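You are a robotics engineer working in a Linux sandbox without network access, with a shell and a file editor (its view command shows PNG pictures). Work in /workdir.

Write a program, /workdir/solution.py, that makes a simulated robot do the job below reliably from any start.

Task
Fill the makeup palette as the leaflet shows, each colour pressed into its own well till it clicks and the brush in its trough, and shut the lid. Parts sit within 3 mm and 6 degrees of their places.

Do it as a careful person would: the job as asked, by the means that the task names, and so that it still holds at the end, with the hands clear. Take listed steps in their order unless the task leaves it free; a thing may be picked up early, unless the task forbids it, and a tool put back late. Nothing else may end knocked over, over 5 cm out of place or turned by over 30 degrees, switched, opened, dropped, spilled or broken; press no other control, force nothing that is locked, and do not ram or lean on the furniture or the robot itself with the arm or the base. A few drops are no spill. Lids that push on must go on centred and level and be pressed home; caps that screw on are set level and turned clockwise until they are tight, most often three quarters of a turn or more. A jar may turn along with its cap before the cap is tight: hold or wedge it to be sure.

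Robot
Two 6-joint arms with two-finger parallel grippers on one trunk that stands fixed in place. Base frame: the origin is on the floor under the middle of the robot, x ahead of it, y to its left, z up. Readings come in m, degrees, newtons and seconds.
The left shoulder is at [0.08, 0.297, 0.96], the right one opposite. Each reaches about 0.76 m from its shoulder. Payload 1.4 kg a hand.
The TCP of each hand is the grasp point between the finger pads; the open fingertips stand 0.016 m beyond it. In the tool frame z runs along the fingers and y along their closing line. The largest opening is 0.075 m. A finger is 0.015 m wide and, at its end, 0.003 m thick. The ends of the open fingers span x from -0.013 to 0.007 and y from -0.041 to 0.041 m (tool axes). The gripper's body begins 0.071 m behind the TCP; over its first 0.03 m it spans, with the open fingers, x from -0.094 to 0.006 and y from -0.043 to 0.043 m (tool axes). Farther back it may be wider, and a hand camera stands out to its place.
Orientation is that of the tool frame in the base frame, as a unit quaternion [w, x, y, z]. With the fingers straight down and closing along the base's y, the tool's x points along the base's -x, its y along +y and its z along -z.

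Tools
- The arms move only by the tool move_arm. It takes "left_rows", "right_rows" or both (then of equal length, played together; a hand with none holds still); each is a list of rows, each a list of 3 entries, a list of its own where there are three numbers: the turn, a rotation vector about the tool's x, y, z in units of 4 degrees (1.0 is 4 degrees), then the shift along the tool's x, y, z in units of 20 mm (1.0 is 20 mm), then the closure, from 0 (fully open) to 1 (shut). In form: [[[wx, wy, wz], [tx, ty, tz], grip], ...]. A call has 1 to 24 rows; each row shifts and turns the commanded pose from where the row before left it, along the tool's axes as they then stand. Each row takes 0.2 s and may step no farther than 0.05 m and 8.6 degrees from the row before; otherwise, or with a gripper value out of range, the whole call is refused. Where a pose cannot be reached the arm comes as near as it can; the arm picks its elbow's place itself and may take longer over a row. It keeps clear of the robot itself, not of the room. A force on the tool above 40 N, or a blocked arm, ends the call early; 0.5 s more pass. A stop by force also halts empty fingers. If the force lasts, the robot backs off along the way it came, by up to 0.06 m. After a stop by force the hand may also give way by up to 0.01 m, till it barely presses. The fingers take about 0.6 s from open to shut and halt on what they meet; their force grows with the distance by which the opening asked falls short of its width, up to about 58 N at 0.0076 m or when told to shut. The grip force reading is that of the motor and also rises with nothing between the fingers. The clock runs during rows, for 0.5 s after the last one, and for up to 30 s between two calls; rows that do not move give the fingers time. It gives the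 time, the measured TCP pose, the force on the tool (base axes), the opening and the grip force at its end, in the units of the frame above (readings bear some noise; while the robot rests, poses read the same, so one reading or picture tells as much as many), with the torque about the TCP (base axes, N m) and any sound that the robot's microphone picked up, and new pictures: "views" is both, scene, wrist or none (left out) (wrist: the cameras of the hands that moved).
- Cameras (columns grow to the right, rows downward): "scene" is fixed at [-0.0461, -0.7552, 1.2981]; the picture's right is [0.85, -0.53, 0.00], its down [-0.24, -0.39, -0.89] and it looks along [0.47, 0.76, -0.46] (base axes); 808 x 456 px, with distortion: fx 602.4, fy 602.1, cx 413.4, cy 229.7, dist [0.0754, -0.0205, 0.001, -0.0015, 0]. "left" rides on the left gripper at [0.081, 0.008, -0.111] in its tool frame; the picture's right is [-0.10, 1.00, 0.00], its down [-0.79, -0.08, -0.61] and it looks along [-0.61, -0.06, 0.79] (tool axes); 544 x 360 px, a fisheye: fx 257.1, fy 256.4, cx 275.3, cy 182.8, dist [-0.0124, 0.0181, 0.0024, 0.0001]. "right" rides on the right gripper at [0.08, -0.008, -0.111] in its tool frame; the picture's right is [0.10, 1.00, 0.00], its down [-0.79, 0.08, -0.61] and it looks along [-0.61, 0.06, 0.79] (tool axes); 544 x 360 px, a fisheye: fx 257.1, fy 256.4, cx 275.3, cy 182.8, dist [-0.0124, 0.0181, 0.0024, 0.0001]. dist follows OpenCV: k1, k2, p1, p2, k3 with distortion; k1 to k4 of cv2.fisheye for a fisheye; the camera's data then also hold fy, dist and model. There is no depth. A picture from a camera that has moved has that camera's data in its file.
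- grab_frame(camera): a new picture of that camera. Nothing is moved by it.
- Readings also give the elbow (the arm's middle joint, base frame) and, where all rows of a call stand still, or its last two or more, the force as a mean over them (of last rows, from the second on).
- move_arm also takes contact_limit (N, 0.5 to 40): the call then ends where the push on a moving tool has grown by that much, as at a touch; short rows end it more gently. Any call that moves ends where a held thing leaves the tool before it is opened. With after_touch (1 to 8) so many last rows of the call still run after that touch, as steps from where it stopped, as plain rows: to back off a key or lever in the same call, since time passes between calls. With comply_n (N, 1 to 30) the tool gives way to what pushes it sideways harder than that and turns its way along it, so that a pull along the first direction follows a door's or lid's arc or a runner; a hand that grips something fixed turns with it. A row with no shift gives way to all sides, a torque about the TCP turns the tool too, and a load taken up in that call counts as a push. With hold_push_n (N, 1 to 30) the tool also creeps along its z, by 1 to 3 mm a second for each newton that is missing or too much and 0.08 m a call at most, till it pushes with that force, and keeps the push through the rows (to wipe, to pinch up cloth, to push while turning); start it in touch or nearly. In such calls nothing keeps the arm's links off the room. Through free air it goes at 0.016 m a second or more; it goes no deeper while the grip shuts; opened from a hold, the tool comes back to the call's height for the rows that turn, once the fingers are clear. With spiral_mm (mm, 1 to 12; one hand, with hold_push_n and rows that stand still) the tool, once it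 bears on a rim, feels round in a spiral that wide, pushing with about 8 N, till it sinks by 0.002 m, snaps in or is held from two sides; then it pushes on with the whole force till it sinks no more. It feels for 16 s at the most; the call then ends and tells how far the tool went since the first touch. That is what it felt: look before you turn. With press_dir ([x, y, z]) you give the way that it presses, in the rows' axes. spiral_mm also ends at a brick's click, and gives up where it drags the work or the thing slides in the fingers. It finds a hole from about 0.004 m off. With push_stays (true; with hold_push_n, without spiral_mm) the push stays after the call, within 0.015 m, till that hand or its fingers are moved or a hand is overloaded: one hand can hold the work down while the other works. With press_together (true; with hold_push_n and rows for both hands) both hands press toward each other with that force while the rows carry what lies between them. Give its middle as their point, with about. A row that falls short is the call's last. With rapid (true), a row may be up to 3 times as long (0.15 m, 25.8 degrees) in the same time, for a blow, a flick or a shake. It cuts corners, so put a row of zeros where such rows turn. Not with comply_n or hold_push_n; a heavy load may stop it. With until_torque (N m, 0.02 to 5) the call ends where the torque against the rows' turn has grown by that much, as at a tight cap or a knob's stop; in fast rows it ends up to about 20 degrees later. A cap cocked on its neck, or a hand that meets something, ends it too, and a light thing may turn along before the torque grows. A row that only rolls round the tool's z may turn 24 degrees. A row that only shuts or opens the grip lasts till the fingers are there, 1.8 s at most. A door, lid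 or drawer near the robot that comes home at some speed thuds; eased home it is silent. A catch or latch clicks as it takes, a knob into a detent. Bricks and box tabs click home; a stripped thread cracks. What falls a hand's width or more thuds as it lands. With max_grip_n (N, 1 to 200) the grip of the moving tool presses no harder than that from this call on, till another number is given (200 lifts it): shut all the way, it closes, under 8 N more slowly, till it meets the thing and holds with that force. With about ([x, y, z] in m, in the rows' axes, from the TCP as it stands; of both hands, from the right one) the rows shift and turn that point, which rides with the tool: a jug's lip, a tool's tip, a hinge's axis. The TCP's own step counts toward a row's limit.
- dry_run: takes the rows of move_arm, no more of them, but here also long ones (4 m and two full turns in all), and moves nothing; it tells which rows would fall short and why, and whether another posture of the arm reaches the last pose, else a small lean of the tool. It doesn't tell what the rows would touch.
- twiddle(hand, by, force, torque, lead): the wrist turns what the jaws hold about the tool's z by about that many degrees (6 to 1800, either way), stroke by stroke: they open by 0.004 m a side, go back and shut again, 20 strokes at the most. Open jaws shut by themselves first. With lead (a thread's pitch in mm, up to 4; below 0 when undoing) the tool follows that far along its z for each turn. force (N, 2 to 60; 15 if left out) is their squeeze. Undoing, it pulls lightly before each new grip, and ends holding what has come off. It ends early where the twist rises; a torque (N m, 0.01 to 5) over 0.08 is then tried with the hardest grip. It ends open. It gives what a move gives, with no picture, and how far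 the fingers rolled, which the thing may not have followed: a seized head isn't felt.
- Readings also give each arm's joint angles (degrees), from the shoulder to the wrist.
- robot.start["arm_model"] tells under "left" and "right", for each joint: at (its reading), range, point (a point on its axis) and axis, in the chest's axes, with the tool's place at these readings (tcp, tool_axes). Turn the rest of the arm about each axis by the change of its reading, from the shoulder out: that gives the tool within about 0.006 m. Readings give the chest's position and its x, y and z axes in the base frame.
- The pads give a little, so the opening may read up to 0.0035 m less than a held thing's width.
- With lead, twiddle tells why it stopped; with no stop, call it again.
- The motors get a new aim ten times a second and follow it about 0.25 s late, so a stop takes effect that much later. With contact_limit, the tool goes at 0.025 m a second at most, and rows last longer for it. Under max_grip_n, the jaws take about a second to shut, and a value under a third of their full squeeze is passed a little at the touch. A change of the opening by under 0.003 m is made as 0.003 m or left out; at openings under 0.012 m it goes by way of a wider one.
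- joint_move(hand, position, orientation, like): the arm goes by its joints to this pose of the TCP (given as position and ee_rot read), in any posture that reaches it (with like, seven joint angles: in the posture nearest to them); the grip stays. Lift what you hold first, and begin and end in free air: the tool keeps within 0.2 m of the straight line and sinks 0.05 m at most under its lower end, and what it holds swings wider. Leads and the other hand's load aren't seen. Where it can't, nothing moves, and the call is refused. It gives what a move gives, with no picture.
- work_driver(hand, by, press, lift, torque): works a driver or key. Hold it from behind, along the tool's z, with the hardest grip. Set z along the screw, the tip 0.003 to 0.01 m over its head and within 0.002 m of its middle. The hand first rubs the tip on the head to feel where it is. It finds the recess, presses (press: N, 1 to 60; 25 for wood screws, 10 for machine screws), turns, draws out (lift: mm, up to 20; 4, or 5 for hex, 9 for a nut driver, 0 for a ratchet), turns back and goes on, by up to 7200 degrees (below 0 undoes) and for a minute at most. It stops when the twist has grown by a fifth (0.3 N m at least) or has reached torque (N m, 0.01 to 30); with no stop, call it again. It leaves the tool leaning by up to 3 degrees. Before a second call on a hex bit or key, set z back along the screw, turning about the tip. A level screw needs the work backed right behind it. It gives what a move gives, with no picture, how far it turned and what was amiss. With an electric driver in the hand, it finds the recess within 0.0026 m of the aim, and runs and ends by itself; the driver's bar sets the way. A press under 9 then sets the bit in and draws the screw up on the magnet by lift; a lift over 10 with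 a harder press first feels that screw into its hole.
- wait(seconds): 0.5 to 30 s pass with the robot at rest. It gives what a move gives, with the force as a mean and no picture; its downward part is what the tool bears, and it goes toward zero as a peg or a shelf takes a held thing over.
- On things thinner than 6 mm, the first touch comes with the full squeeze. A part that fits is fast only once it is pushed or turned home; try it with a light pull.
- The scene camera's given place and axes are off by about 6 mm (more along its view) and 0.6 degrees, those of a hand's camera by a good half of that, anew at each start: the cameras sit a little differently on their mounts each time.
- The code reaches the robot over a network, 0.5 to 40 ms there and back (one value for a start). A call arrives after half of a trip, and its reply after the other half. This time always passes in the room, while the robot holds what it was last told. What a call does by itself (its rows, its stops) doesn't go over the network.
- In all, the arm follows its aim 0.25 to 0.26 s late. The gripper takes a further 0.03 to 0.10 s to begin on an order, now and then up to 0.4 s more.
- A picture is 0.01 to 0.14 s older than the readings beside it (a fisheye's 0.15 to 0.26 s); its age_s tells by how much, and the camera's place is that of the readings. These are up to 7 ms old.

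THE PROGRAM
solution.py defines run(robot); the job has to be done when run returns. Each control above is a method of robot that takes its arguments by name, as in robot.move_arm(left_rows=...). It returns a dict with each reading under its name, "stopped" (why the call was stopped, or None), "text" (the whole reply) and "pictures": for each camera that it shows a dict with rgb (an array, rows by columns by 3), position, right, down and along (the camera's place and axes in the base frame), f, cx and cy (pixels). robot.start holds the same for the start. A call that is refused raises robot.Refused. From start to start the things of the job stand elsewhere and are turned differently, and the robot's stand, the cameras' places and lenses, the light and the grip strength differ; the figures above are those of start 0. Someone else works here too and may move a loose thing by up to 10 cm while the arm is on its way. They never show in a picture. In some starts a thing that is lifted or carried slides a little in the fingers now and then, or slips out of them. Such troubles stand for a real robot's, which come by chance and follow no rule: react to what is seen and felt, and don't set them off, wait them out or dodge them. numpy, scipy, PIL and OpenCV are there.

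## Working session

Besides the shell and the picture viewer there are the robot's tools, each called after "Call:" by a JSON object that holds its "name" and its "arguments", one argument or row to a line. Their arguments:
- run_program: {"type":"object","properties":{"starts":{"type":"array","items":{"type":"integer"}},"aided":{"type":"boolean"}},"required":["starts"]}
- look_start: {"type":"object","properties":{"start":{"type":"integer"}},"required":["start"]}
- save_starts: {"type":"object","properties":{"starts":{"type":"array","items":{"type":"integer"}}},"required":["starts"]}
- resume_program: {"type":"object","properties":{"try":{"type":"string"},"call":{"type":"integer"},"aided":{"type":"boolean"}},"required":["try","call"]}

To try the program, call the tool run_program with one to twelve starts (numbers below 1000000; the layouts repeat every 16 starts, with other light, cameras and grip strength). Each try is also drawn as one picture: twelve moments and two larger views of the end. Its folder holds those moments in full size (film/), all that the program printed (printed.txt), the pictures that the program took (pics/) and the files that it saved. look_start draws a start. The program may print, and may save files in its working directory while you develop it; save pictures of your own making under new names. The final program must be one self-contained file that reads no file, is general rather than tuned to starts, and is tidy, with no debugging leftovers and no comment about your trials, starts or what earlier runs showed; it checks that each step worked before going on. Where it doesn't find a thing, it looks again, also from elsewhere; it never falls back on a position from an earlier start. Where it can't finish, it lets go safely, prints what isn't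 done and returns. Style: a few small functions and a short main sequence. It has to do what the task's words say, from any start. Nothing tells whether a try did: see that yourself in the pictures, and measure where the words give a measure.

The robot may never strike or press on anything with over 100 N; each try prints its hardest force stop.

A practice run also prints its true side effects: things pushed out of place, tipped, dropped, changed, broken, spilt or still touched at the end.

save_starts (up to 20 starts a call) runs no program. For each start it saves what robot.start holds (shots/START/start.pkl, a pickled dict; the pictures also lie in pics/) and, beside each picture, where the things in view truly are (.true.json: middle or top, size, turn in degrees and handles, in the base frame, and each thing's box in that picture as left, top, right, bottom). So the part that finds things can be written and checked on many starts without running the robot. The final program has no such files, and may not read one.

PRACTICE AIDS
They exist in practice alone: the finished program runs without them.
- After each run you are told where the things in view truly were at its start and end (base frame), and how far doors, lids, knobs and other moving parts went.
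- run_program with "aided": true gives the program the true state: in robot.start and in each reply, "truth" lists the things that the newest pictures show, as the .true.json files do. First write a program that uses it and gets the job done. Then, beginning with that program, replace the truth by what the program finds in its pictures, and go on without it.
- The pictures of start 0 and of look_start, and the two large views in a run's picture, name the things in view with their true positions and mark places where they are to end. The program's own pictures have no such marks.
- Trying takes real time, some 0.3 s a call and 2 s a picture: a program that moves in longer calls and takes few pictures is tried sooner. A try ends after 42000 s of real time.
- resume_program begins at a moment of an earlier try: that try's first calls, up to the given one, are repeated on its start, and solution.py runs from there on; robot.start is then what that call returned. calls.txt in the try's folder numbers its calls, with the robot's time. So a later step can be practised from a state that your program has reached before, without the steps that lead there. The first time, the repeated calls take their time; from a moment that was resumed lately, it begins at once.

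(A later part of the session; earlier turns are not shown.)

View /workdir/v/a.png

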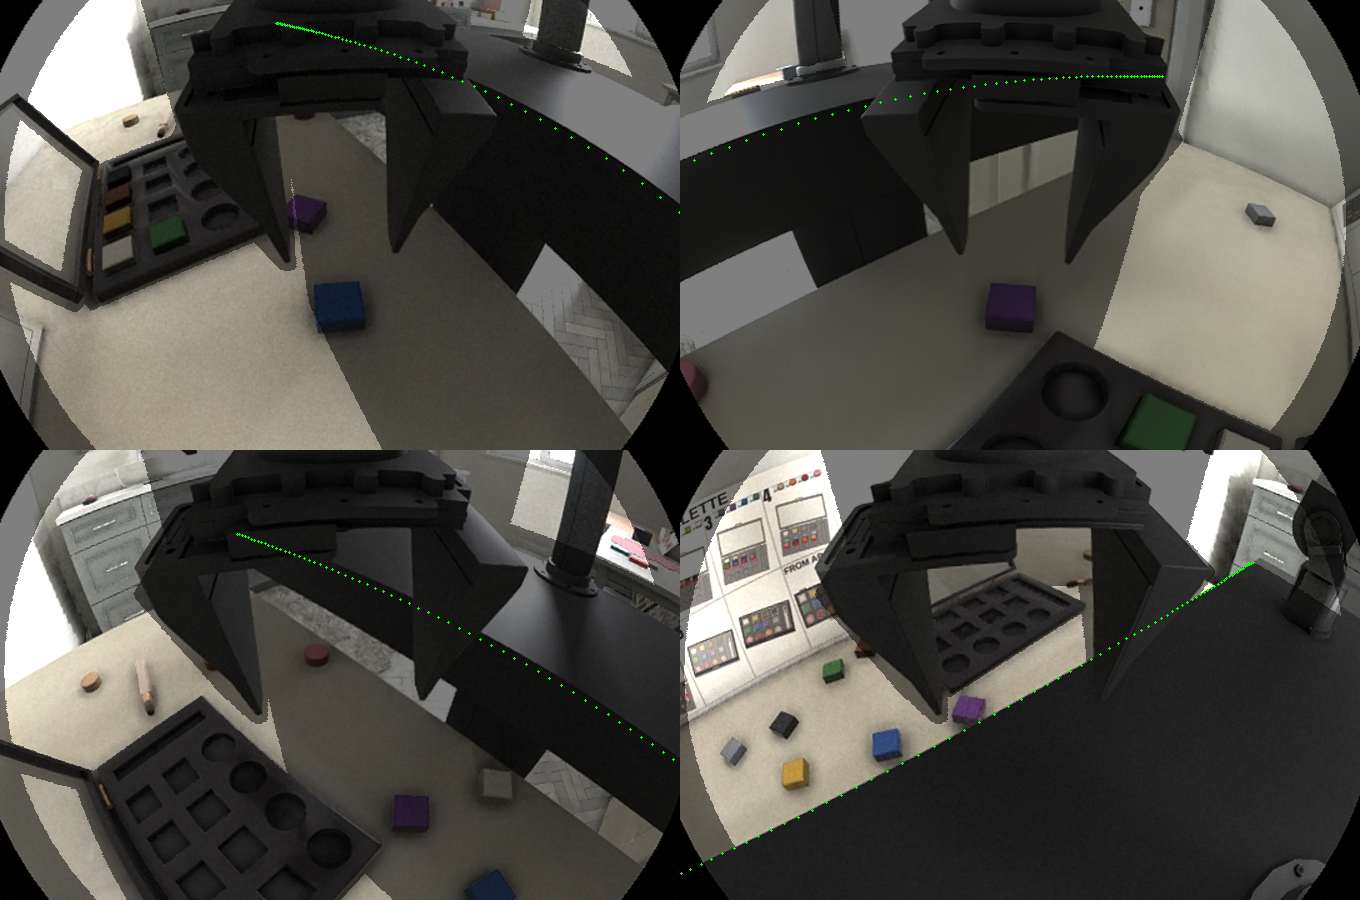

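```bash
cd /workdir && wc -l src/* && cat src/a_geometry.py src/b_pictures.py src/c_models.py
```

```text
  159 src/a_geometry.py
  162 src/b_pictures.py
   89 src/c_models.py
   83 src/d_calibration.py
  144 src/e_arm.py
  137 src/f_room.py
  303 src/g_plan.py
  105 src/h_see.py
   54 src/i_leaflet.py
  185 src/j_things.py
  195 src/k_travel.py
  216 src/m_handle.py
   71 src/n_main.py
   87 src/z_dev.py
 1990 total
"""Fill a makeup palette as its leaflet shows, then shut the lid."""
import itertools

import cv2
import numpy as np
from scipy.optimize import linear_sum_assignment
from scipy.sparse.csgraph import dijkstra
from scipy.spatial.transform import Rotation

rad = np.radians

# ---------------------------------------------------------------- frames

def turn(v):
    return Rotation.from_rotvec(v).as_matrix()


def rotvec(R):
    return Rotation.from_matrix(R).as_rotvec()


def frame(R=np.eye(3), p=(0, 0, 0)):
    """4x4 pose; stacks of rotations or positions give a stack of poses."""
    R, p = np.asarray(R, float), np.asarray(p, float)
    T = np.zeros(np.broadcast_shapes(R.shape[:-2], p.shape[:-1]) + (4, 4))
    T[..., :3, :3], T[..., :3, 3], T[..., 3, 3] = R, p, 1
    return T


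def shift(x=0.0, y=0.0, z=0.0):
    return frame(p=(x, y, z))


def spin(axis, angle):
    """Pose(s) turned about the x, y or z axis (0, 1, 2)."""
    angle = np.asarray(angle, float)
    T = np.tile(np.eye(4), angle.shape + (1, 1))
    i, j = (axis + 1) % 3, (axis + 2) % 3
    T[..., i, i] = T[..., j, j] = np.cos(angle)
    T[..., j, i], T[..., i, j] = np.sin(angle), -np.sin(angle)
    return T


def inv(T):
    R = np.swapaxes(T[..., :3, :3], -1, -2)
    return frame(R, -(R @ T[..., :3, 3:])[..., 0])


def apply(T, P):
    P = np.asarray(P, float)
    if T.ndim == 2:
        return P @ T[:3, :3].T + T[:3, 3]
    return P @ np.swapaxes(T[..., :3, :3], -1, -2) + T[..., None, :3, 3]


def nudge(T, d):
    return T @ frame(turn(d[3:]), d[:3])


def between(A, B):
    """Shift and turn from pose A to pose B, in A's axes."""
    D = inv(A) @ B
    return np.r_[D[:3, 3], rotvec(D[:3, :3])]


def blend(A, B, f):
    d = between(A, B)
    return nudge(A, f * d)


def unit(v):
    return v / (np.linalg.norm(v, axis=-1, keepdims=True) + 1e-12)


def wrap(angle, period=2 * np.pi):
    return (angle + period / 2) % period - period / 2


def heading(T):
    return np.arctan2(T[..., 1, 0], T[..., 0, 0])


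def gap(A, B):
    """Distance between two poses as seen from above."""
    return np.linalg.norm(A[..., :2, 3] - B[..., :2, 3], axis=-1)


TABLE = 0.74
DOWN = np.diag([-1.0, 1, -1, 1])


def lying(x, y, yaw, z=TABLE):
    return shift(x, y, z) @ spin(2, yaw)


def levelled(T, z=TABLE):
    return lying(T[0, 3], T[1, 3], heading(T), z)


def pointing(yaw, tilt):
    """Tool axes with the fingers down, leaning by tilt toward the heading yaw."""
    return spin(2, yaw) @ spin(1, -np.asarray(tilt)) @ DOWN


# ---------------------------------------------------------------- the arms' kinematics

SIDES = ("left", "right")
SHOULDER = {"left": np.array([0.06, 0.3, 0.96]), "right": np.array([0.06, -0.3, 0.96])}
JOINT_AXES = (2, 1, 1, 1, 0, 2)
JOINT_STEPS = np.array([[0, 0, 0], [0.02, 0, 0], [0, 0, 0.264], [0.245, 0, 0.06], [0, 0, -0.074], [0, 0, 0]])
WRIST_TO_TOOL = shift(-0.044, 0, -0.1663) @ DOWN
JOINT_LOW, JOINT_HIGH = rad([-100, -80, -60, -172, -78, -112]), rad([100, 112, 80, -4, 78, 112])


def links(side, q):
    """Frames of the six joints and of the tool."""
    T, out = frame(p=SHOULDER[side]), []
    for j, (axis, step) in enumerate(zip(JOINT_AXES, JOINT_STEPS)):
        T = T @ frame(p=step) @ spin(axis, q[..., j])
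        out.append(T)
    return out + [T @ WRIST_TO_TOOL]


def sweeps(joints, point):
    """Velocity of a point of the hand for each joint's turn."""
    return np.stack([np.cross(T[..., :3, axis], point - T[..., :3, 3]) for T, axis in zip(joints, JOINT_AXES)], -2)


def forward(side, q):
    return links(side, q)[-1]


def inverse(side, T):
    """Joint angles for the tool pose(s); out of reach, the elbow comes out straight."""
    W = T @ inv(WRIST_TO_TOOL)
    w = W[..., :3, 3] - SHOULDER[side]
    swing = np.arctan2(w[..., 1], w[..., 0])
    R = spin(2, -swing) @ W
    pitch = np.arctan2(R[..., 0, 2], R[..., 2, 2])
    r = np.hypot(w[..., 0], w[..., 1]) + 0.074 * np.sin(pitch) - 0.02
    h = w[..., 2] + 0.074 * np.cos(pitch)
    upper, fore = 0.264, np.hypot(0.245, 0.06)
    bend = np.arccos(np.clip((r * r + h * h - upper ** 2 - fore ** 2) / (2 * upper * fore), -1, 1))
    lift = np.arctan2(r, h) - np.arctan2(fore * np.sin(bend), upper + fore * np.cos(bend))
    elbow = bend - np.arctan2(0.245, 0.06)
    return np.stack([swing, lift, elbow, pitch - lift - elbow, -np.arcsin(np.clip(R[..., 1, 2], -1, 1)),
                     np.arctan2(R[..., 1, 0], R[..., 1, 1])], -1)


def joint_room(q):
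    """Angle left to the nearest end of a joint's range; below 0 the pose is out of reach."""
    return np.minimum(q - JOINT_LOW, JOINT_HIGH - q).min(-1)


def read_pose(reply, side):
    w, x, y, z = reply[side + "_ee_rot"]
    return frame(Rotation.from_quat([x, y, z, w]).as_matrix(), reply[side + "_position"])


# ---------------------------------------------------------------- pictures

def camera_pose(pic):
    axes = np.array([pic["right"], pic["down"], pic["along"]], float).T
    return frame(Rotation.from_matrix(axes).as_matrix(), pic["position"])


def finger_corners(opening):
    """Corners of each of the two fingers in the tool frame."""
    slices = ((0.016, (-0.002, 0.007), 0.003), (-0.01, (-0.022, 0.007), 0.011), (-0.061, (-0.092, 0.007), 0.025))
    one = np.array([[x, opening / 2 + y, z] for z, xs, thick in slices for x in xs for y in (0, thick)])
    return one, one * [1, -1, 1]


def bent(pic, angle):
    """Distance from the middle of a fisheye's picture, in focal lengths, of a ray at this angle."""
    return angle * np.polyval(np.r_[pic["dist"][::-1], 1], angle ** 2)


def pixel_rays(pic):
    v, u = np.indices(pic["rgb"].shape[:2])
    flat = np.stack([(u - pic["cx"]) / pic["f"], (v - pic["cy"]) / pic["fy"]], -1)
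    angles = np.linspace(0, 1.5, 50)
    angle = np.interp(np.linalg.norm(flat, axis=-1, keepdims=True), bent(pic, angles), angles)
    return np.concatenate([unit(flat) * np.sin(angle), np.cos(angle)], -1).astype(np.float32)


def blocked(eye, rays, boxes, reach=np.inf):
    """Which rays from the eye meet one of the boxes within reach times their length."""
    hit = np.zeros(rays.shape[:-1], bool)
    for T, half in boxes:
        start, way = (eye - T[:3, 3]) @ T[:3, :3], 1 / (rays @ T[:3, :3] + 1e-12)
        enter, leave = (-start * way - half * np.abs(way)).max(-1), (-start * way + half * np.abs(way)).min(-1)
        hit |= (enter < leave) & (leave > 0) & (enter < reach)
    return hit


class View:
    """A hand camera's picture, with the poses of camera and tool in the base frame."""

    def __init__(self, pic, side, joints, lag, opening, calibration):
        self.pic, self.side, self.joints, self.lag, self.opening = pic, side, joints, lag, opening
        self.rgb = cv2.GaussianBlur(pic["rgb"].astype(np.float32), (0, 0), 0.7)
        self.grey = self.rgb.max(2)
        self.rays = pixel_rays(pic)
        self.lens = self.rays[..., 2] > np.cos(1.02)
        self.place(calibration)

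    def place(self, calibration):
        self.tool = calibration.tool(self.side, self.joints, self.lag)
        self.camera = self.tool @ calibration.mount(self.side)
        self.to_camera, self.eye = inv(self.camera), self.camera[:3, 3]
        body = list(itertools.product((0.008, -0.09), (-0.046, 0.046), (-0.06, -0.13)))
        parts = [apply(self.tool, P) for P in (*finger_corners(self.opening), body)]
        self.open = self.lens & ~self.cover(parts, 4)

    def project(self, P):
        C = apply(self.to_camera, P)
        r = np.hypot(C[..., 0], C[..., 1]) + 1e-12
        scale = bent(self.pic, np.arctan2(r, C[..., 2])) / r
        return C[..., :2] * scale[..., None] * [self.pic["f"], self.pic["fy"]] + [self.pic["cx"], self.pic["cy"]]

    def clear_of(self, boxes):
        """Mask of the pixels that show neither the hand nor any of the boxes."""
        return self.open & ~blocked(self.eye, self.rays @ self.camera[:3, :3].T, boxes)

    def cover(self, bodies, margin=0):
        """Mask of the pixels that convex bodies, given by their corners, take up."""
        mask = np.zeros(self.grey.shape, np.uint8)
        for P in bodies:
            hull = cv2.convexHull(np.clip(self.project(P), -2000, 2000).astype(np.float32))
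            cv2.fillConvexPoly(mask, np.round(hull).astype(np.int32), 1)
        return cv2.dilate(mask, cv2.getStructuringElement(cv2.MORPH_ELLIPSE, (2 * margin + 1,) * 2)) > 0


def sample(image, uv):
    flat = uv.reshape(-1, 2).astype(np.float32)
    grid = np.pad(flat, ((0, -len(flat) % 512), (0, 0))).reshape(-1, 512, 2)
    values = cv2.remap(image, grid, None, cv2.INTER_LINEAR, borderMode=cv2.BORDER_REPLICATE)
    return values.reshape((-1,) + image.shape[2:])[:len(flat)].reshape(uv.shape[:-1] + image.shape[2:])


def within(mask, uv):
    u, v = np.round(uv[..., 0]).astype(int), np.round(uv[..., 1]).astype(int)
    h, w = mask.shape
    return (u > 1) & (u < w - 2) & (v > 1) & (v < h - 2) & mask[v.clip(0, h - 1), u.clip(0, w - 1)]


def edge(a, b, outward, count):
    """Rows of (point, direction, outward normal) along a straight edge."""
    a, b = np.array(a, float), np.array(b, float)
    P = a + ((np.arange(count) + 0.5) / count)[:, None] * (b - a)
    return np.hstack([P, np.tile(unit(b - a), (count, 1)), np.tile(outward, (count, 1))])


def rectangle(hx, hy, z, nx, ny, trim=0.0015):
    return np.vstack([edge((s * hx, trim - hy, z), (s * hx, hy - trim, z), (s, 0, 0), ny) for s in (1, -1)] +
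                     [edge((trim - hx, s * hy, z), (hx - trim, s * hy, z), (0, s, 0), nx) for s in (1, -1)])


def circle(radius, z, count):
    a = (np.arange(count) + 0.5) * 2 * np.pi / count
    c, s, o = np.cos(a), np.sin(a), np.zeros(count)
    return np.c_[radius * c, radius * s, o + z, -s, c, o, c, s, o]


def facing(edges, eye):
    return ((eye - edges[:, :3]) * edges[:, 6:9]).sum(1) > 0


def edges_in_picture(view, T, edges):
    """Pixels, outward normals and tangents of a model's edges at the pose T."""
    uv, along, out = (view.project(apply(T, edges[:, :3] + 1e-4 * d)) for d in (0, edges[:, 3:6], edges[:, 6:9]))
    tangent = unit(along - uv)
    normal = tangent[..., ::-1] * [1, -1]
    return uv, normal * np.sign(((out - uv) * normal).sum(-1, keepdims=True)), tangent


def nearest_steps(image, uv, normal, tangent, reach):
    """Offset and contrast of the clearest step near each pixel: to lighter in a grey image, any in a colour one."""
    s = np.arange(-reach - 1, reach + 1.01, 0.5)
    line = uv[:, None] + s[None, :, None] * normal[:, None]
    profile = sum(sample(image, line + k * tangent[:, None]) for k in (-1.2, 0, 1.2)) / 3
    step = (profile[:, 2:] - profile[:, :-2]) / (profile.mean(1, keepdims=True) + 12)
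    step = np.sqrt((step ** 2).mean(2)) if image.ndim == 3 else step
    peak = (step[:, 1:-1] >= step[:, :-2]) & (step[:, 1:-1] > step[:, 2:])
    score = np.where(peak, step[:, 1:-1], 0) * np.exp(-0.5 * (s[2:-2] / reach) ** 2)
    i = score.argmax(1) + 1
    a, b, c = (step[np.arange(len(i)), i + k] for k in (-1, 0, 1))
    offset = s[i + 1] + 0.25 * np.clip((a - c) / np.minimum(a - 2 * b + c, -1e-6), -1, 1)
    return offset, np.where(score.max(1) > 0, b, 0)


class Fit:
    """Pose of an edge model in a view. model(eye, reach) gives its edges; spread is the doubt about the start."""

    def __init__(self, view, image, mask, model, start, spread, reaches):
        prior = np.diag((0.5 / np.asarray(spread)) ** 2)
        self.view, self.pose = view, start
        for reach in reaches:
            edges = model(apply(inv(self.pose), view.eye), reach)
            uv, normal, tangent = edges_in_picture(view, self.pose, edges)
            seen = within(mask, uv)
            offset, contrast = nearest_steps(image, uv, normal, tangent, reach)
            found, trust = uv + offset[:, None] * normal, seen * np.clip(contrast / 0.04, 0, 1) ** 2
            for k in range(3):
                poses = self.pose @ SMALL_MOVES
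                pixels = view.project(apply(poses, edges[:, :3]))
                miss = ((found - pixels[0]) * normal).sum(1)
                J = ((pixels[1:] - pixels[0]) * normal).sum(2) / 1e-5
                weighted = J * trust / (1 + (miss * (1.5 + k) / reach) ** 2)
                self.information = weighted @ J.T
                pull = weighted @ miss - prior @ between(start, self.pose)
                self.pose = nudge(self.pose, np.linalg.solve(self.information + prior, pull))
        self.edges, self.seen, self.in_camera = edges, seen, view.to_camera @ self.pose
        self.matched = seen & (trust > 0.25) & (np.abs(miss) < 1)
        self.quality = self.matched.sum() / max(seen.sum(), 1)
        self.merit = np.sqrt(contrast[self.matched].clip(0, 0.15)).sum() / max(seen.sum(), 1)


SMALL_MOVES = np.array([np.eye(4)] + [nudge(np.eye(4), 1e-5 * d) for d in np.eye(6)])

# ---------------------------------------------------------------- shapes of the things
# Each thing's frame lies in the middle of its underside. The palette's x runs toward the trough, its y toward the hinge.

PALETTE_HALF, PALETTE_TOP, WELL_FLOOR = (0.12, 0.072), 0.012, 0.006
HINGE, LID_LENGTH, LID_THICKNESS, LID_OPEN = (0.075, 0.012), 0.15, 0.02, rad(118)
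WELLS = [(-0.092 + 0.046 * column, y) for y in (0.044, 0.0, -0.0447) for column in range(4)] + [(0.094, -0.001)]
HALF = {"square": (0.014, 0.014), "round": (0.015, 0.015), "brush": (0.055, 0.0065)}
HEIGHT, PAN_RIM, HANDLE = 0.013, 0.012, 0.077
SHAPES = ["square"] * 8 + ["round"] * 4 + ["brush"]
LEAFLET_HALF, LEAFLET_SLOPE = (0.21, 0.15), rad(60.5)
LEAFLET_FOOT = np.array([[x, -LEAFLET_HALF[1], 0] for x in (-LEAFLET_HALF[0], LEAFLET_HALF[0])])


def standing(x, y, yaw):
    """Frame in the middle of a leaflet's face, from the place of its lower edge."""
    return lying(x, y, yaw) @ spin(0, LEAFLET_SLOPE) @ shift(y=LEAFLET_HALF[1])


def well_frame(palette, k):
    """Frame in the middle of a well's rim, with x toward the hinge."""
    return palette @ shift(*WELLS[k], PALETTE_TOP) @ spin(2, np.pi / 2)


def box_corners(hx, hy, low, high):
    return np.array(list(itertools.product((-hx, hx), (-hy, hy), (low, high))))


def corners(shape):
    if shape == "round":
        return np.vstack([circle(HALF[shape][0], z, 12)[:, :3] for z in (0, HEIGHT)])
    return box_corners(*HALF[shape], 0, HEIGHT)


def well_rim(k):
    rim = {"square": rectangle(0.01464, 0.01464, PALETTE_TOP, 6, 6), "round": circle(0.0163, PALETTE_TOP, 24),
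           "brush": rectangle(0.0074, 0.0568, PALETTE_TOP, 2, 20)}[SHAPES[k]]
    rim[:, :2] += WELLS[k]
    return rim


RIMS = [well_rim(k) for k in range(len(WELLS))]
BRISTLES = np.vstack([edge((0.036, s * 0.0053, 0.0065), (0.05, s * 0.0048, 0.0065), (0, s, 0), 4) for s in (1, -1)] +
                     [edge((0.0555, -0.001, 0.0065), (0.0555, 0.001, 0.0065), (1, 0, 0), 2)])


def seat(k):
    """Pose, on the palette, of the thing in well k."""
    return well_frame(np.eye(4), k) @ shift(z=WELL_FLOOR - PALETTE_TOP)


def palette_edges(eye, empty, inner):
    """The outline but for its hinge side; with inner also the empty wells' rims and the far edges of the pans."""
    outline = rectangle(0.1192, 0.0715, PALETTE_TOP, 46, 28, 0.003)
    outline[facing(outline, eye), 2] = 0
    parts, full = [outline[outline[:, 7] < 0.5]] + [RIMS[k] for k in empty if inner], np.setdiff1d(range(12), empty)
    for k in full[:12 * inner]:
        top = rectangle(0.0138, 0.0138, 0, 4, 4) if SHAPES[k] == "square" else circle(0.0148, 0, 16)
        top[:, :3] += (*WELLS[k], WELL_FLOOR + PAN_RIM)
        parts.append(top[~facing(top, eye)] * np.repeat([1, 1, -1], 3))
    edges = np.vstack(parts)
    pans = [(seat(k) @ shift(z=HEIGHT / 2), np.array([0.0135, 0.0135, 0.0055])) for k in full]
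    return edges[~blocked(eye, edges[:, :3] - eye, pans, 0.97)]


def thing_edges(shape, eye):
    """A thing's silhouette, and the edges between its top and the sides in view."""
    (hx, hy), middle = np.subtract(HALF[shape], 0.0002), np.zeros(9)
    height = HEIGHT if shape == "brush" else PAN_RIM
    if shape == "brush":
        hx, middle[0] = HANDLE / 2, HANDLE / 2 - hx
    counts, eye = (16, 3) if shape == "brush" else (8, 8), eye - middle[:3]
    top, foot = (circle(hx, z, 32) if shape == "round" else rectangle(hx, hy, z, *counts) for z in (height, 0))
    parts = [top, foot[facing(foot, eye)]]
    for sx, sy in itertools.product((-1, 1), repeat=2):
        if shape != "round" and (sx * eye[0] > hx) != (sy * eye[1] > hy):
            parts.append(edge((sx * hx, sy * hy, 0.003), (sx * hx, sy * hy, height - 0.002), (sx, sy, 0), 2))
    return np.vstack([part + middle for part in parts] + [BRISTLES] * (shape == "brush"))


def finger_edges(opening):
    """The fingers' outline as their own camera sees it, in the tool frame."""
    w = opening / 2
    return np.vstack([part for s in (1, -1) for part in (
        edge((0.007, s * (w + 0.002), 0.013), (0.007, s * (w + 0.0055), -0.006), (0, s, 0), 12),
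        edge((0.007, s * (w + 0.0117), -0.025), (0.007, s * (w + 0.0221), -0.05), (0, s, 0), 12),
        edge((-0.0097, s * w, 0.012), (-0.0317, s * w, -0.02), (0, -s, 0), 14),
        edge((0.007, s * (w + 0.0005), 0.013), (0.007, s * (w + 0.002), 0.013), (0, 0, 1), 2))])
```

```bash
cd /workdir && cat src/d_calibration.py src/e_arm.py src/f_room.py
```

```text
# ---------------------------------------------------------------- self-calibration

class Calibration:
    """Kalman filter for what each arm's readings leave out, and for the palette's place.

    Per arm: joint offsets, sag per lever arm, gear play, tool offset and the camera's seat on its mount."""

    ARM_SPREAD = np.r_[rad([0.8, 2, 2.5, 2.5, 2, 3]), [1e-4, 0.02, 0.02, 0.05, 0.05, 1e-4], rad([0.1] * 6),
                       [0.002] * 3, [0.003] * 3, rad([0.4] * 3)]
    PLAY = rad([0.2, 0, 0, 0, 0.12, 0.1])

    def __init__(self, start):
        n = len(self.ARM_SPREAD)
        self.part = {"left": np.arange(n), "right": np.arange(n, 2 * n)}
        self.state = np.zeros(2 * n + 3)
        self.doubt = np.diag(np.r_[self.ARM_SPREAD, self.ARM_SPREAD, 1, 1, 1] ** 2)
        self.seat = {s: inv(read_pose(start, s)) @ camera_pose(start["pictures"][s]) for s in SIDES}

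    def joint_errors(self, side, q, lag, state):
        x = state[self.part[side]]
        *joints, tool = links(side, q)
        lever = sweeps(joints, (tool @ shift(-0.044, 0, -0.1))[..., :3, 3])[..., 2]
        return x[:6] - x[6:12] * lever + (x[12:18] - self.PLAY) * lag

    def tool(self, side, q, lag, state=None):
        """True tool pose at the read joint angles; lag tells, from -1 to 1, which way each joint is driven."""
        state = self.state if state is None else state
        return forward(side, q + self.joint_errors(side, q, lag, state)) @ frame(p=state[self.part[side]][18:21])

    def joints(self, side, T):
        """Joint readings at which the tool truly has the pose T."""
        q = inverse(side, T @ frame(p=-self.state[self.part[side]][18:21]))
        return q - self.joint_errors(side, q, 0, self.state)

    def mount(self, side, state=None):
        return nudge(self.seat[side], (self.state if state is None else state)[self.part[side]][21:])

    def palette(self, state=None):
        return lying(*(self.state if state is None else state)[-3:])

    def palette_moved(self, pose, spread):
        self.state[-3:] = pose[0, 3], pose[1, 3], heading(pose)
        self.doubt[-3:, -3:] += np.diag([spread, spread, 10 * spread]) ** 2

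    def absorb(self, side, miss_at, noise):
        """Take in a measurement, unless it is far off; miss_at(state) tells how a state differs from it."""
        state, J = self.state.copy(), np.zeros((len(noise), len(self.state)))
        for _ in range(2):
            miss = miss_at(state)
            for i in [*self.part[side], -3, -2, -1]:
                other = state.copy()
                other[i] += 1e-5
                J[:, i] = (miss_at(other) - miss) / 1e-5
            spread = J @ self.doubt @ J.T + noise
            gain, miss = self.doubt @ J.T @ np.linalg.inv(spread), miss + J @ (self.state - state)
            state = self.state - gain @ miss
        self.surprise = miss @ np.linalg.solve(spread, miss)
        if self.surprise < 40:
            self.state, self.doubt = state, self.doubt - gain @ J @ self.doubt
        return self.surprise < 40

    def absorb_fit(self, fit, predict, floor):
        """predict(state) gives the fitted thing's pose in the camera's frame."""
        noise = 0.25 * np.linalg.inv(fit.information + np.eye(6)) + np.diag(floor) ** 2
        return self.absorb(fit.view.side, lambda x: between(fit.in_camera, predict(x)), noise)

    def see_fingers(self, fit):
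        return self.absorb_fit(fit, lambda x: inv(self.mount(fit.view.side, x)), [0.0007] * 3 + [0.01] * 3)

    def see_palette(self, fit):
        def predict(x):
            view = fit.view
            return inv(self.tool(view.side, view.joints, view.lag, x) @ self.mount(view.side, x)) @ self.palette(x)
        floor = 0.0005 + 0.003 * np.linalg.norm(fit.in_camera[:3, 3])
        return self.absorb_fit(fit, predict, [floor] * 3 + [0.008, 0.008, 0.004])

    def feel(self, side, q, lag, points, height):
        """The lowest of these points of the tool rests on a face of known height."""
        def miss(x):
            return apply(self.tool(side, q, lag, x), points)[:, 2].min(keepdims=True) - height
        return self.absorb(side, miss, np.array([[0.001 ** 2]]))


# ---------------------------------------------------------------- moving an arm

FRICTION = rad([0.28, 0.78, 0.5, 0.45, 0.47, 0.39])
STIFFNESS = np.array([80, 80, 80, 18, 15, 10])
TIP = np.array([0.003, 0, 0.016])
UP = np.array([0.0, 0, 1])
MAX_OPENING = 0.075


def give(side, q, force):
    """How far each joint has to be told to go beyond q for the fingertips to push with this force."""
    *joints, tool = links(side, q)
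    return sweeps(joints, (tool @ frame(p=TIP))[..., :3, 3]) @ force / STIFFNESS


class Trouble(Exception):
    """A step did not go as it should."""


class Arm:
    def __init__(self, robot, side, calibration):
        self.robot, self.side, self.calibration = robot, side, calibration
        self.reply, self.closure, self.heard = robot.start, 0.0, ""
        self.command, self.adrift = read_pose(robot.start, side), False
        self.load, self.held, self.outlook = None, None, None

    @property
    def joints(self):
        return inverse(self.side, read_pose(self.reply, self.side))

    @property
    def lag(self):
        return np.tanh((inverse(self.side, self.command) - self.joints) / 0.002)

    @property
    def pose(self):
        return self.calibration.tool(self.side, self.joints, self.lag)

    @property
    def opening(self):
        return self.reply[self.side + "_opening"]

    @property
    def support(self):
        return self.reply[self.side + "_contact_force"][2]

    @property
    def fingertips(self):
        return np.array([[x, s * self.opening / 2, TIP[2]] for x in (-0.001, 0.007) for s in (1, -1)])

    def play(self, joint_path, step=0.04, rest=0, **options):
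        """Command the joint angles of the path one after the other, in rows of at most step metres."""
        rows = []
        for q in joint_path:
            goal = forward(self.side, q)
            d = between(self.command, goal)
            count = int(max(np.linalg.norm(d[:3]) / step, np.linalg.norm(d[3:]) / rad(8))) + 1
            for left in range(count, 0, -1):
                d = between(self.command, goal) / left
                rows.append([(d[3:] / rad(4)).tolist(), (d[:3] / 0.02).tolist(), self.closure])
                self.command = nudge(self.command, d)
        rows += [[[0, 0, 0], [0, 0, 0], self.closure]] * rest
        for first in range(0, len(rows), 24):
            self.reply = self.robot.move_arm(**{self.side + "_rows": rows[first:first + 24]}, **options)
            self.heard += self.reply.get("heard", "")
            cut = self.reply["stopped"] or next((key for key in self.reply if "out of reach" in key), None)
            if cut:
                self.command, self.adrift = read_pose(self.reply, self.side), True
                raise Trouble(cut)

    def follow(self, poses, forces=(0, 0, 0), **options):
        """Go through the poses, each joint led by its friction and by its give under the forces at the fingertips."""
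        path, before = [], self.joints
        for T, force in zip(poses, np.broadcast_to(forces, (len(poses), 3))):
            q = self.calibration.joints(self.side, T)
            path.append(q + give(self.side, q, force) + FRICTION * np.tanh((q - before) / rad(0.15)))
            before = q
        self.play(path, **options)

    def slide(self, goal, step=0.02, force=(0, 0, 0), **options):
        """Go straight to the goal, while the force builds up."""
        start = self.pose
        d = between(start, goal)
        count = int(max(np.linalg.norm(d[:3]) / step, np.linalg.norm(d[3:]) / rad(6))) + 1
        parts = np.arange(1, count + 1) / count
        self.follow([nudge(start, f * d) for f in parts], np.outer(parts, force), **options)

    def lift(self, height):
        self.slide(shift(z=height) @ self.pose, 0.01)

    def settle(self, goal, slack, tries):
        """Go to the goal, aiming past it after falling short and short of it after overshooting; gives the miss."""
        lead, miss = np.zeros(3), goal[:3, 3] - self.pose[:3, 3]
        for _ in range(tries):
            self.slide(frame(p=lead) @ goal, 0.008)
            before, miss = miss, goal[:3, 3] - self.pose[:3, 3]
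            if (np.abs(miss) < slack).all():
                break
            lead = np.where(before * miss > 0, lead.clip(*np.sort([0 * miss, 9 * miss], 0)) + 0.4 * miss, -0.3 * miss)
        return miss

    def touch(self, goal, above=0.008, beyond=True):
        """Sink to the goal, or beyond it, till something bears the tool; gives how far below the goal it aimed."""
        self.slide(shift(z=above) @ goal, 0.008)
        free = min(self.support, 3.5)
        for below in np.arange(0.001, 0.025, 0.003):
            self.slide(shift(z=-below) @ goal, 0.004)
            if self.support > free + 1.6 or not beyond and self.pose[2, 3] < goal[2, 3]:
                return below
        raise Trouble("felt nothing")

    def press(self, sound):
        """Push down harder and harder till the sound is heard, and ease off."""
        here = self.pose
        for force in range(8, 41, 4):
            self.follow([here] * 2, np.outer([2 - force, -force], UP))
            if sound in self.heard or self.support > 29:
                break
        self.follow([here] * 3, np.outer([-force / 2, -force / 5, 0], UP))
        return sound in self.heard

    def feel(self, points, height):
        return self.calibration.feel(self.side, self.joints, self.lag, points, height)

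    def grip(self, opening, **options):
        self.closure = float(np.clip(1 - opening / MAX_OPENING, 0, 1))
        self.play([], rest=1, **options)

    def find_command(self):
        """After a stop, set the commanded pose anew; the hand has to be in free air."""
        if self.adrift:
            self.command, self.adrift = read_pose(self.reply, self.side), False
            x, y, z, w = Rotation.from_matrix(self.command[:3, :3]).as_quat()
            self.reply = self.robot.joint_move(hand=self.side, position=self.command[:3, 3].tolist(),
                                               orientation=[w, x, y, z])

    def look(self):
        self.play([], rest=1, views="wrist")
        view = View(self.reply["pictures"][self.side], self.side, self.joints, self.lag, self.opening, self.calibration)
        if self.closure == 0:
            self.outlook = view
        return view


# ---------------------------------------------------------------- keeping clear of the room

def beads(a, b, count):
    """Spheres (x, y, z, radius) strung from a to b."""
    return np.linspace(a, b, count)


FINGER = np.vstack([beads((0.003, 0.0015, 0.013, 0.004), (0.003 + x / 5, 0.004, 0.0, 0.0065), 3) for x in (0, -0.06)] +
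                   [beads((x / 3, 0.006, -0.012, 0.009), (x, 0.012, -0.058, 0.016), 4) for x in (-0.004, -0.042, -0.08)])
HAND = np.vstack([beads((x, -0.026, -0.088, 0.024), (x, 0.026, -0.088, 0.024), 3) for x in (-0.076, -0.044, -0.012)] +
                 [beads((-0.044, 0, -0.12, 0.04), (-0.044, 0, -0.165, 0.04), 3), [(-0.08, 0, -0.166, 0.036)],
                  beads((0.01, 0, -0.125, 0.016), (0.06, 0, -0.125, 0.016), 3), [(0.083, 0, -0.114, 0.02)]])
WRIST = beads((0, 0, 0, 0.042), (0, 0, -0.074, 0.042), 3)
FOREARM = beads((0, 0, 0.03, 0.055), (0.22, 0, 0.06, 0.04), 6)
UPPER_ARM = beads((0, 0, 0.08, 0.05), (0, 0, 0.264, 0.055), 4)


def arm_spheres(side, q, opening):
    """Centres and radii of spheres that cover an arm."""
    frames, finger = links(side, q), FINGER + [0, opening / 2, 0, 0]
    parts = ((6, np.vstack([finger, finger * [1, -1, 1, 1], HAND])), (3, WRIST), (2, FOREARM), (1, UPPER_ARM))
    return np.concatenate([apply(frames[k], S[:, :3]) for k, S in parts], -2), np.concatenate([S[:, 3] for _, S in parts])


def box(T, low, high):
    """Pose of the middle and half size of a box given by two corners in the frame T."""
    low, high = np.array(low, float), np.array(high, float)
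    return T @ frame(p=(low + high) / 2), (high - low) / 2


def clearance(centres, radii, boxes):
    """Least distance between the spheres of each posture and the boxes, up to 0.05 m."""
    least = np.full(len(centres), 0.05)
    low, high = centres.min(0, initial=9) - radii[:, None], centres.max(0, initial=-9) + radii[:, None]
    for T, half in boxes:
        reach = np.abs(T[:3, :3]) @ half + 0.05
        near = ((low < T[:3, 3] + reach) & (high > T[:3, 3] - reach)).all(1)
        if near.any():
            outside = np.maximum(np.abs((centres[:, near] - T[:3, 3]) @ T[:3, :3]) - half, 0)
            least = np.minimum(least, (np.sqrt(np.einsum("...i,...i", outside, outside)) - radii[near]).min(1))
    return least


def lid_frame(palette, angle):
    """Frame on the hinge with y out along the lid and z away from its outer face."""
    return palette @ shift(0, *HINGE) @ spin(0, -angle) @ spin(2, np.pi)


def lid_box(palette, angle):
    return box(lid_frame(palette, angle), (-0.122, 0, -0.002), (0.122, LID_LENGTH + 0.006, LID_THICKNESS))


def lid_bars(palette, angle):
    """The frame around the lid's clear pane."""
    T = lid_frame(palette, angle)
    return [box(T, (x - 0.008, 0, -0.001), (x + 0.008, LID_LENGTH, 0.016)) for x in (-0.115, 0.115)] + \
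        [box(T, (-0.12, y - 0.009, -0.001), (0.12, y + 0.009, 0.016)) for y in (LID_LENGTH - 0.008, 0.007)]


def palette_box(palette):
    return box(palette, (*np.negative(PALETTE_HALF), 0), (*PALETTE_HALF, WELL_FLOOR + HEIGHT))


def thing_box(thing):
    hx, hy = HALF[thing.shape]
    return box(thing.pose, (-hx, -hy, 0), (hx, hy, HEIGHT))


def thing_spheres(shape):
    return beads((-0.048, 0, 0.0065, 0.009), (0.048, 0, 0.0065, 0.009), 7) if shape == "brush" else \
        np.array([[x, y, 0.0065, 0.009] for x in (-0.008, 0.008) for y in (-0.008, 0.008)])


ROBOT_BASE = [box(np.eye(4), (-0.3, -0.42, 0), (0.161, 0.42, 0.857))] + \
             [box(shift(0.06, y), (-0.05, -0.05, 0), (0.05, 0.05, 0.93)) for y in (0.3, -0.3)]
TABLE_TOP = box(np.eye(4), (0, -1, 0), (2, 1, TABLE))
PARKED = {side: shift(0.24, SHOULDER[side][1], 1.0) @ DOWN for side in SIDES}


class Thing:
    def __init__(self, shape, pose, colour):
        self.shape, self.pose, self.colour = shape, pose, colour
        self.seated = self.lost = False

    def move_to(self, pose):
        """Of the poses that look the same as this one, take the one that is turned least."""
        change = heading(pose) - heading(self.pose)
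        period = {"square": np.pi / 2, "round": 1e-6, "brush": 2 * np.pi}[self.shape]
        self.pose, self.lost = pose @ spin(2, wrap(change, period) - change), False


class Scene:
    """What stands where. things[k] is the one that belongs in well k."""

    def __init__(self, calibration, arms):
        self.calibration, self.arms, self.rng = calibration, arms, np.random.default_rng(0)
        self.things, self.leaflet, self.lid, self.palette_lost = [], None, LID_OPEN, True
        self.ground = np.array([[0.3, -0.3], [0.3, 0.26], [0.5, 0]], np.float32)

    @property
    def empty(self):
        return [k for k in range(len(WELLS)) if not (self.things and self.things[k].seated)]

    @property
    def palette(self):
        return self.calibration.palette()

    def loose(self, but=None):
        away = [but] + [arm.load for arm in self.arms.values()]
        return [thing for thing in self.things if not thing.seated and thing not in away]

    def map_ground(self):
        """Only the area among the things is taken to be table."""
        points = [apply(thing.pose, corners(thing.shape)) for thing in self.things]
        points += [apply(self.palette, box_corners(*PALETTE_HALF, 0, 0)), apply(self.leaflet, LEAFLET_FOOT)]
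        self.ground = cv2.convexHull(np.vstack(points)[:, :2].astype(np.float32))[:, 0]

    def inland(self, points):
        return min(cv2.pointPolygonTest(self.ground, (float(x), float(y)), True) for x, y, _ in points)

    def furniture(self, side):
        """The robot, the leaflet, and whatever may stand beside the table."""
        other = PARKED[SIDES[side == "left"]][1, 3]
        right, left = min(self.ground[:, 1].min() - 0.15, -0.5), max(self.ground[:, 1].max() + 0.09, 0.38)
        boxes = [box(shift(y=other), (0, -0.07, 0.97), (0.34, 0.07, 1.4)),
                 box(shift(y=left), (0, 0, 0), (1, 1, 2)), box(shift(y=right), (0, -1, 0), (1, 0, 2))]
        return boxes + ROBOT_BASE + ([] if self.leaflet is None else [leaflet_box(self.leaflet)])

    def obstacles(self, side, palette, but=None):
        return self.furniture(side) + [lid_box(palette, self.lid), palette_box(palette)] + \
            [thing_box(thing) for thing in self.loose(but)]


def leaflet_box(leaflet):
    return box(leaflet, (-LEAFLET_HALF[0] - 0.005, -LEAFLET_HALF[1], -0.03), (*np.add(LEAFLET_HALF, 0.005), 0.005))
```

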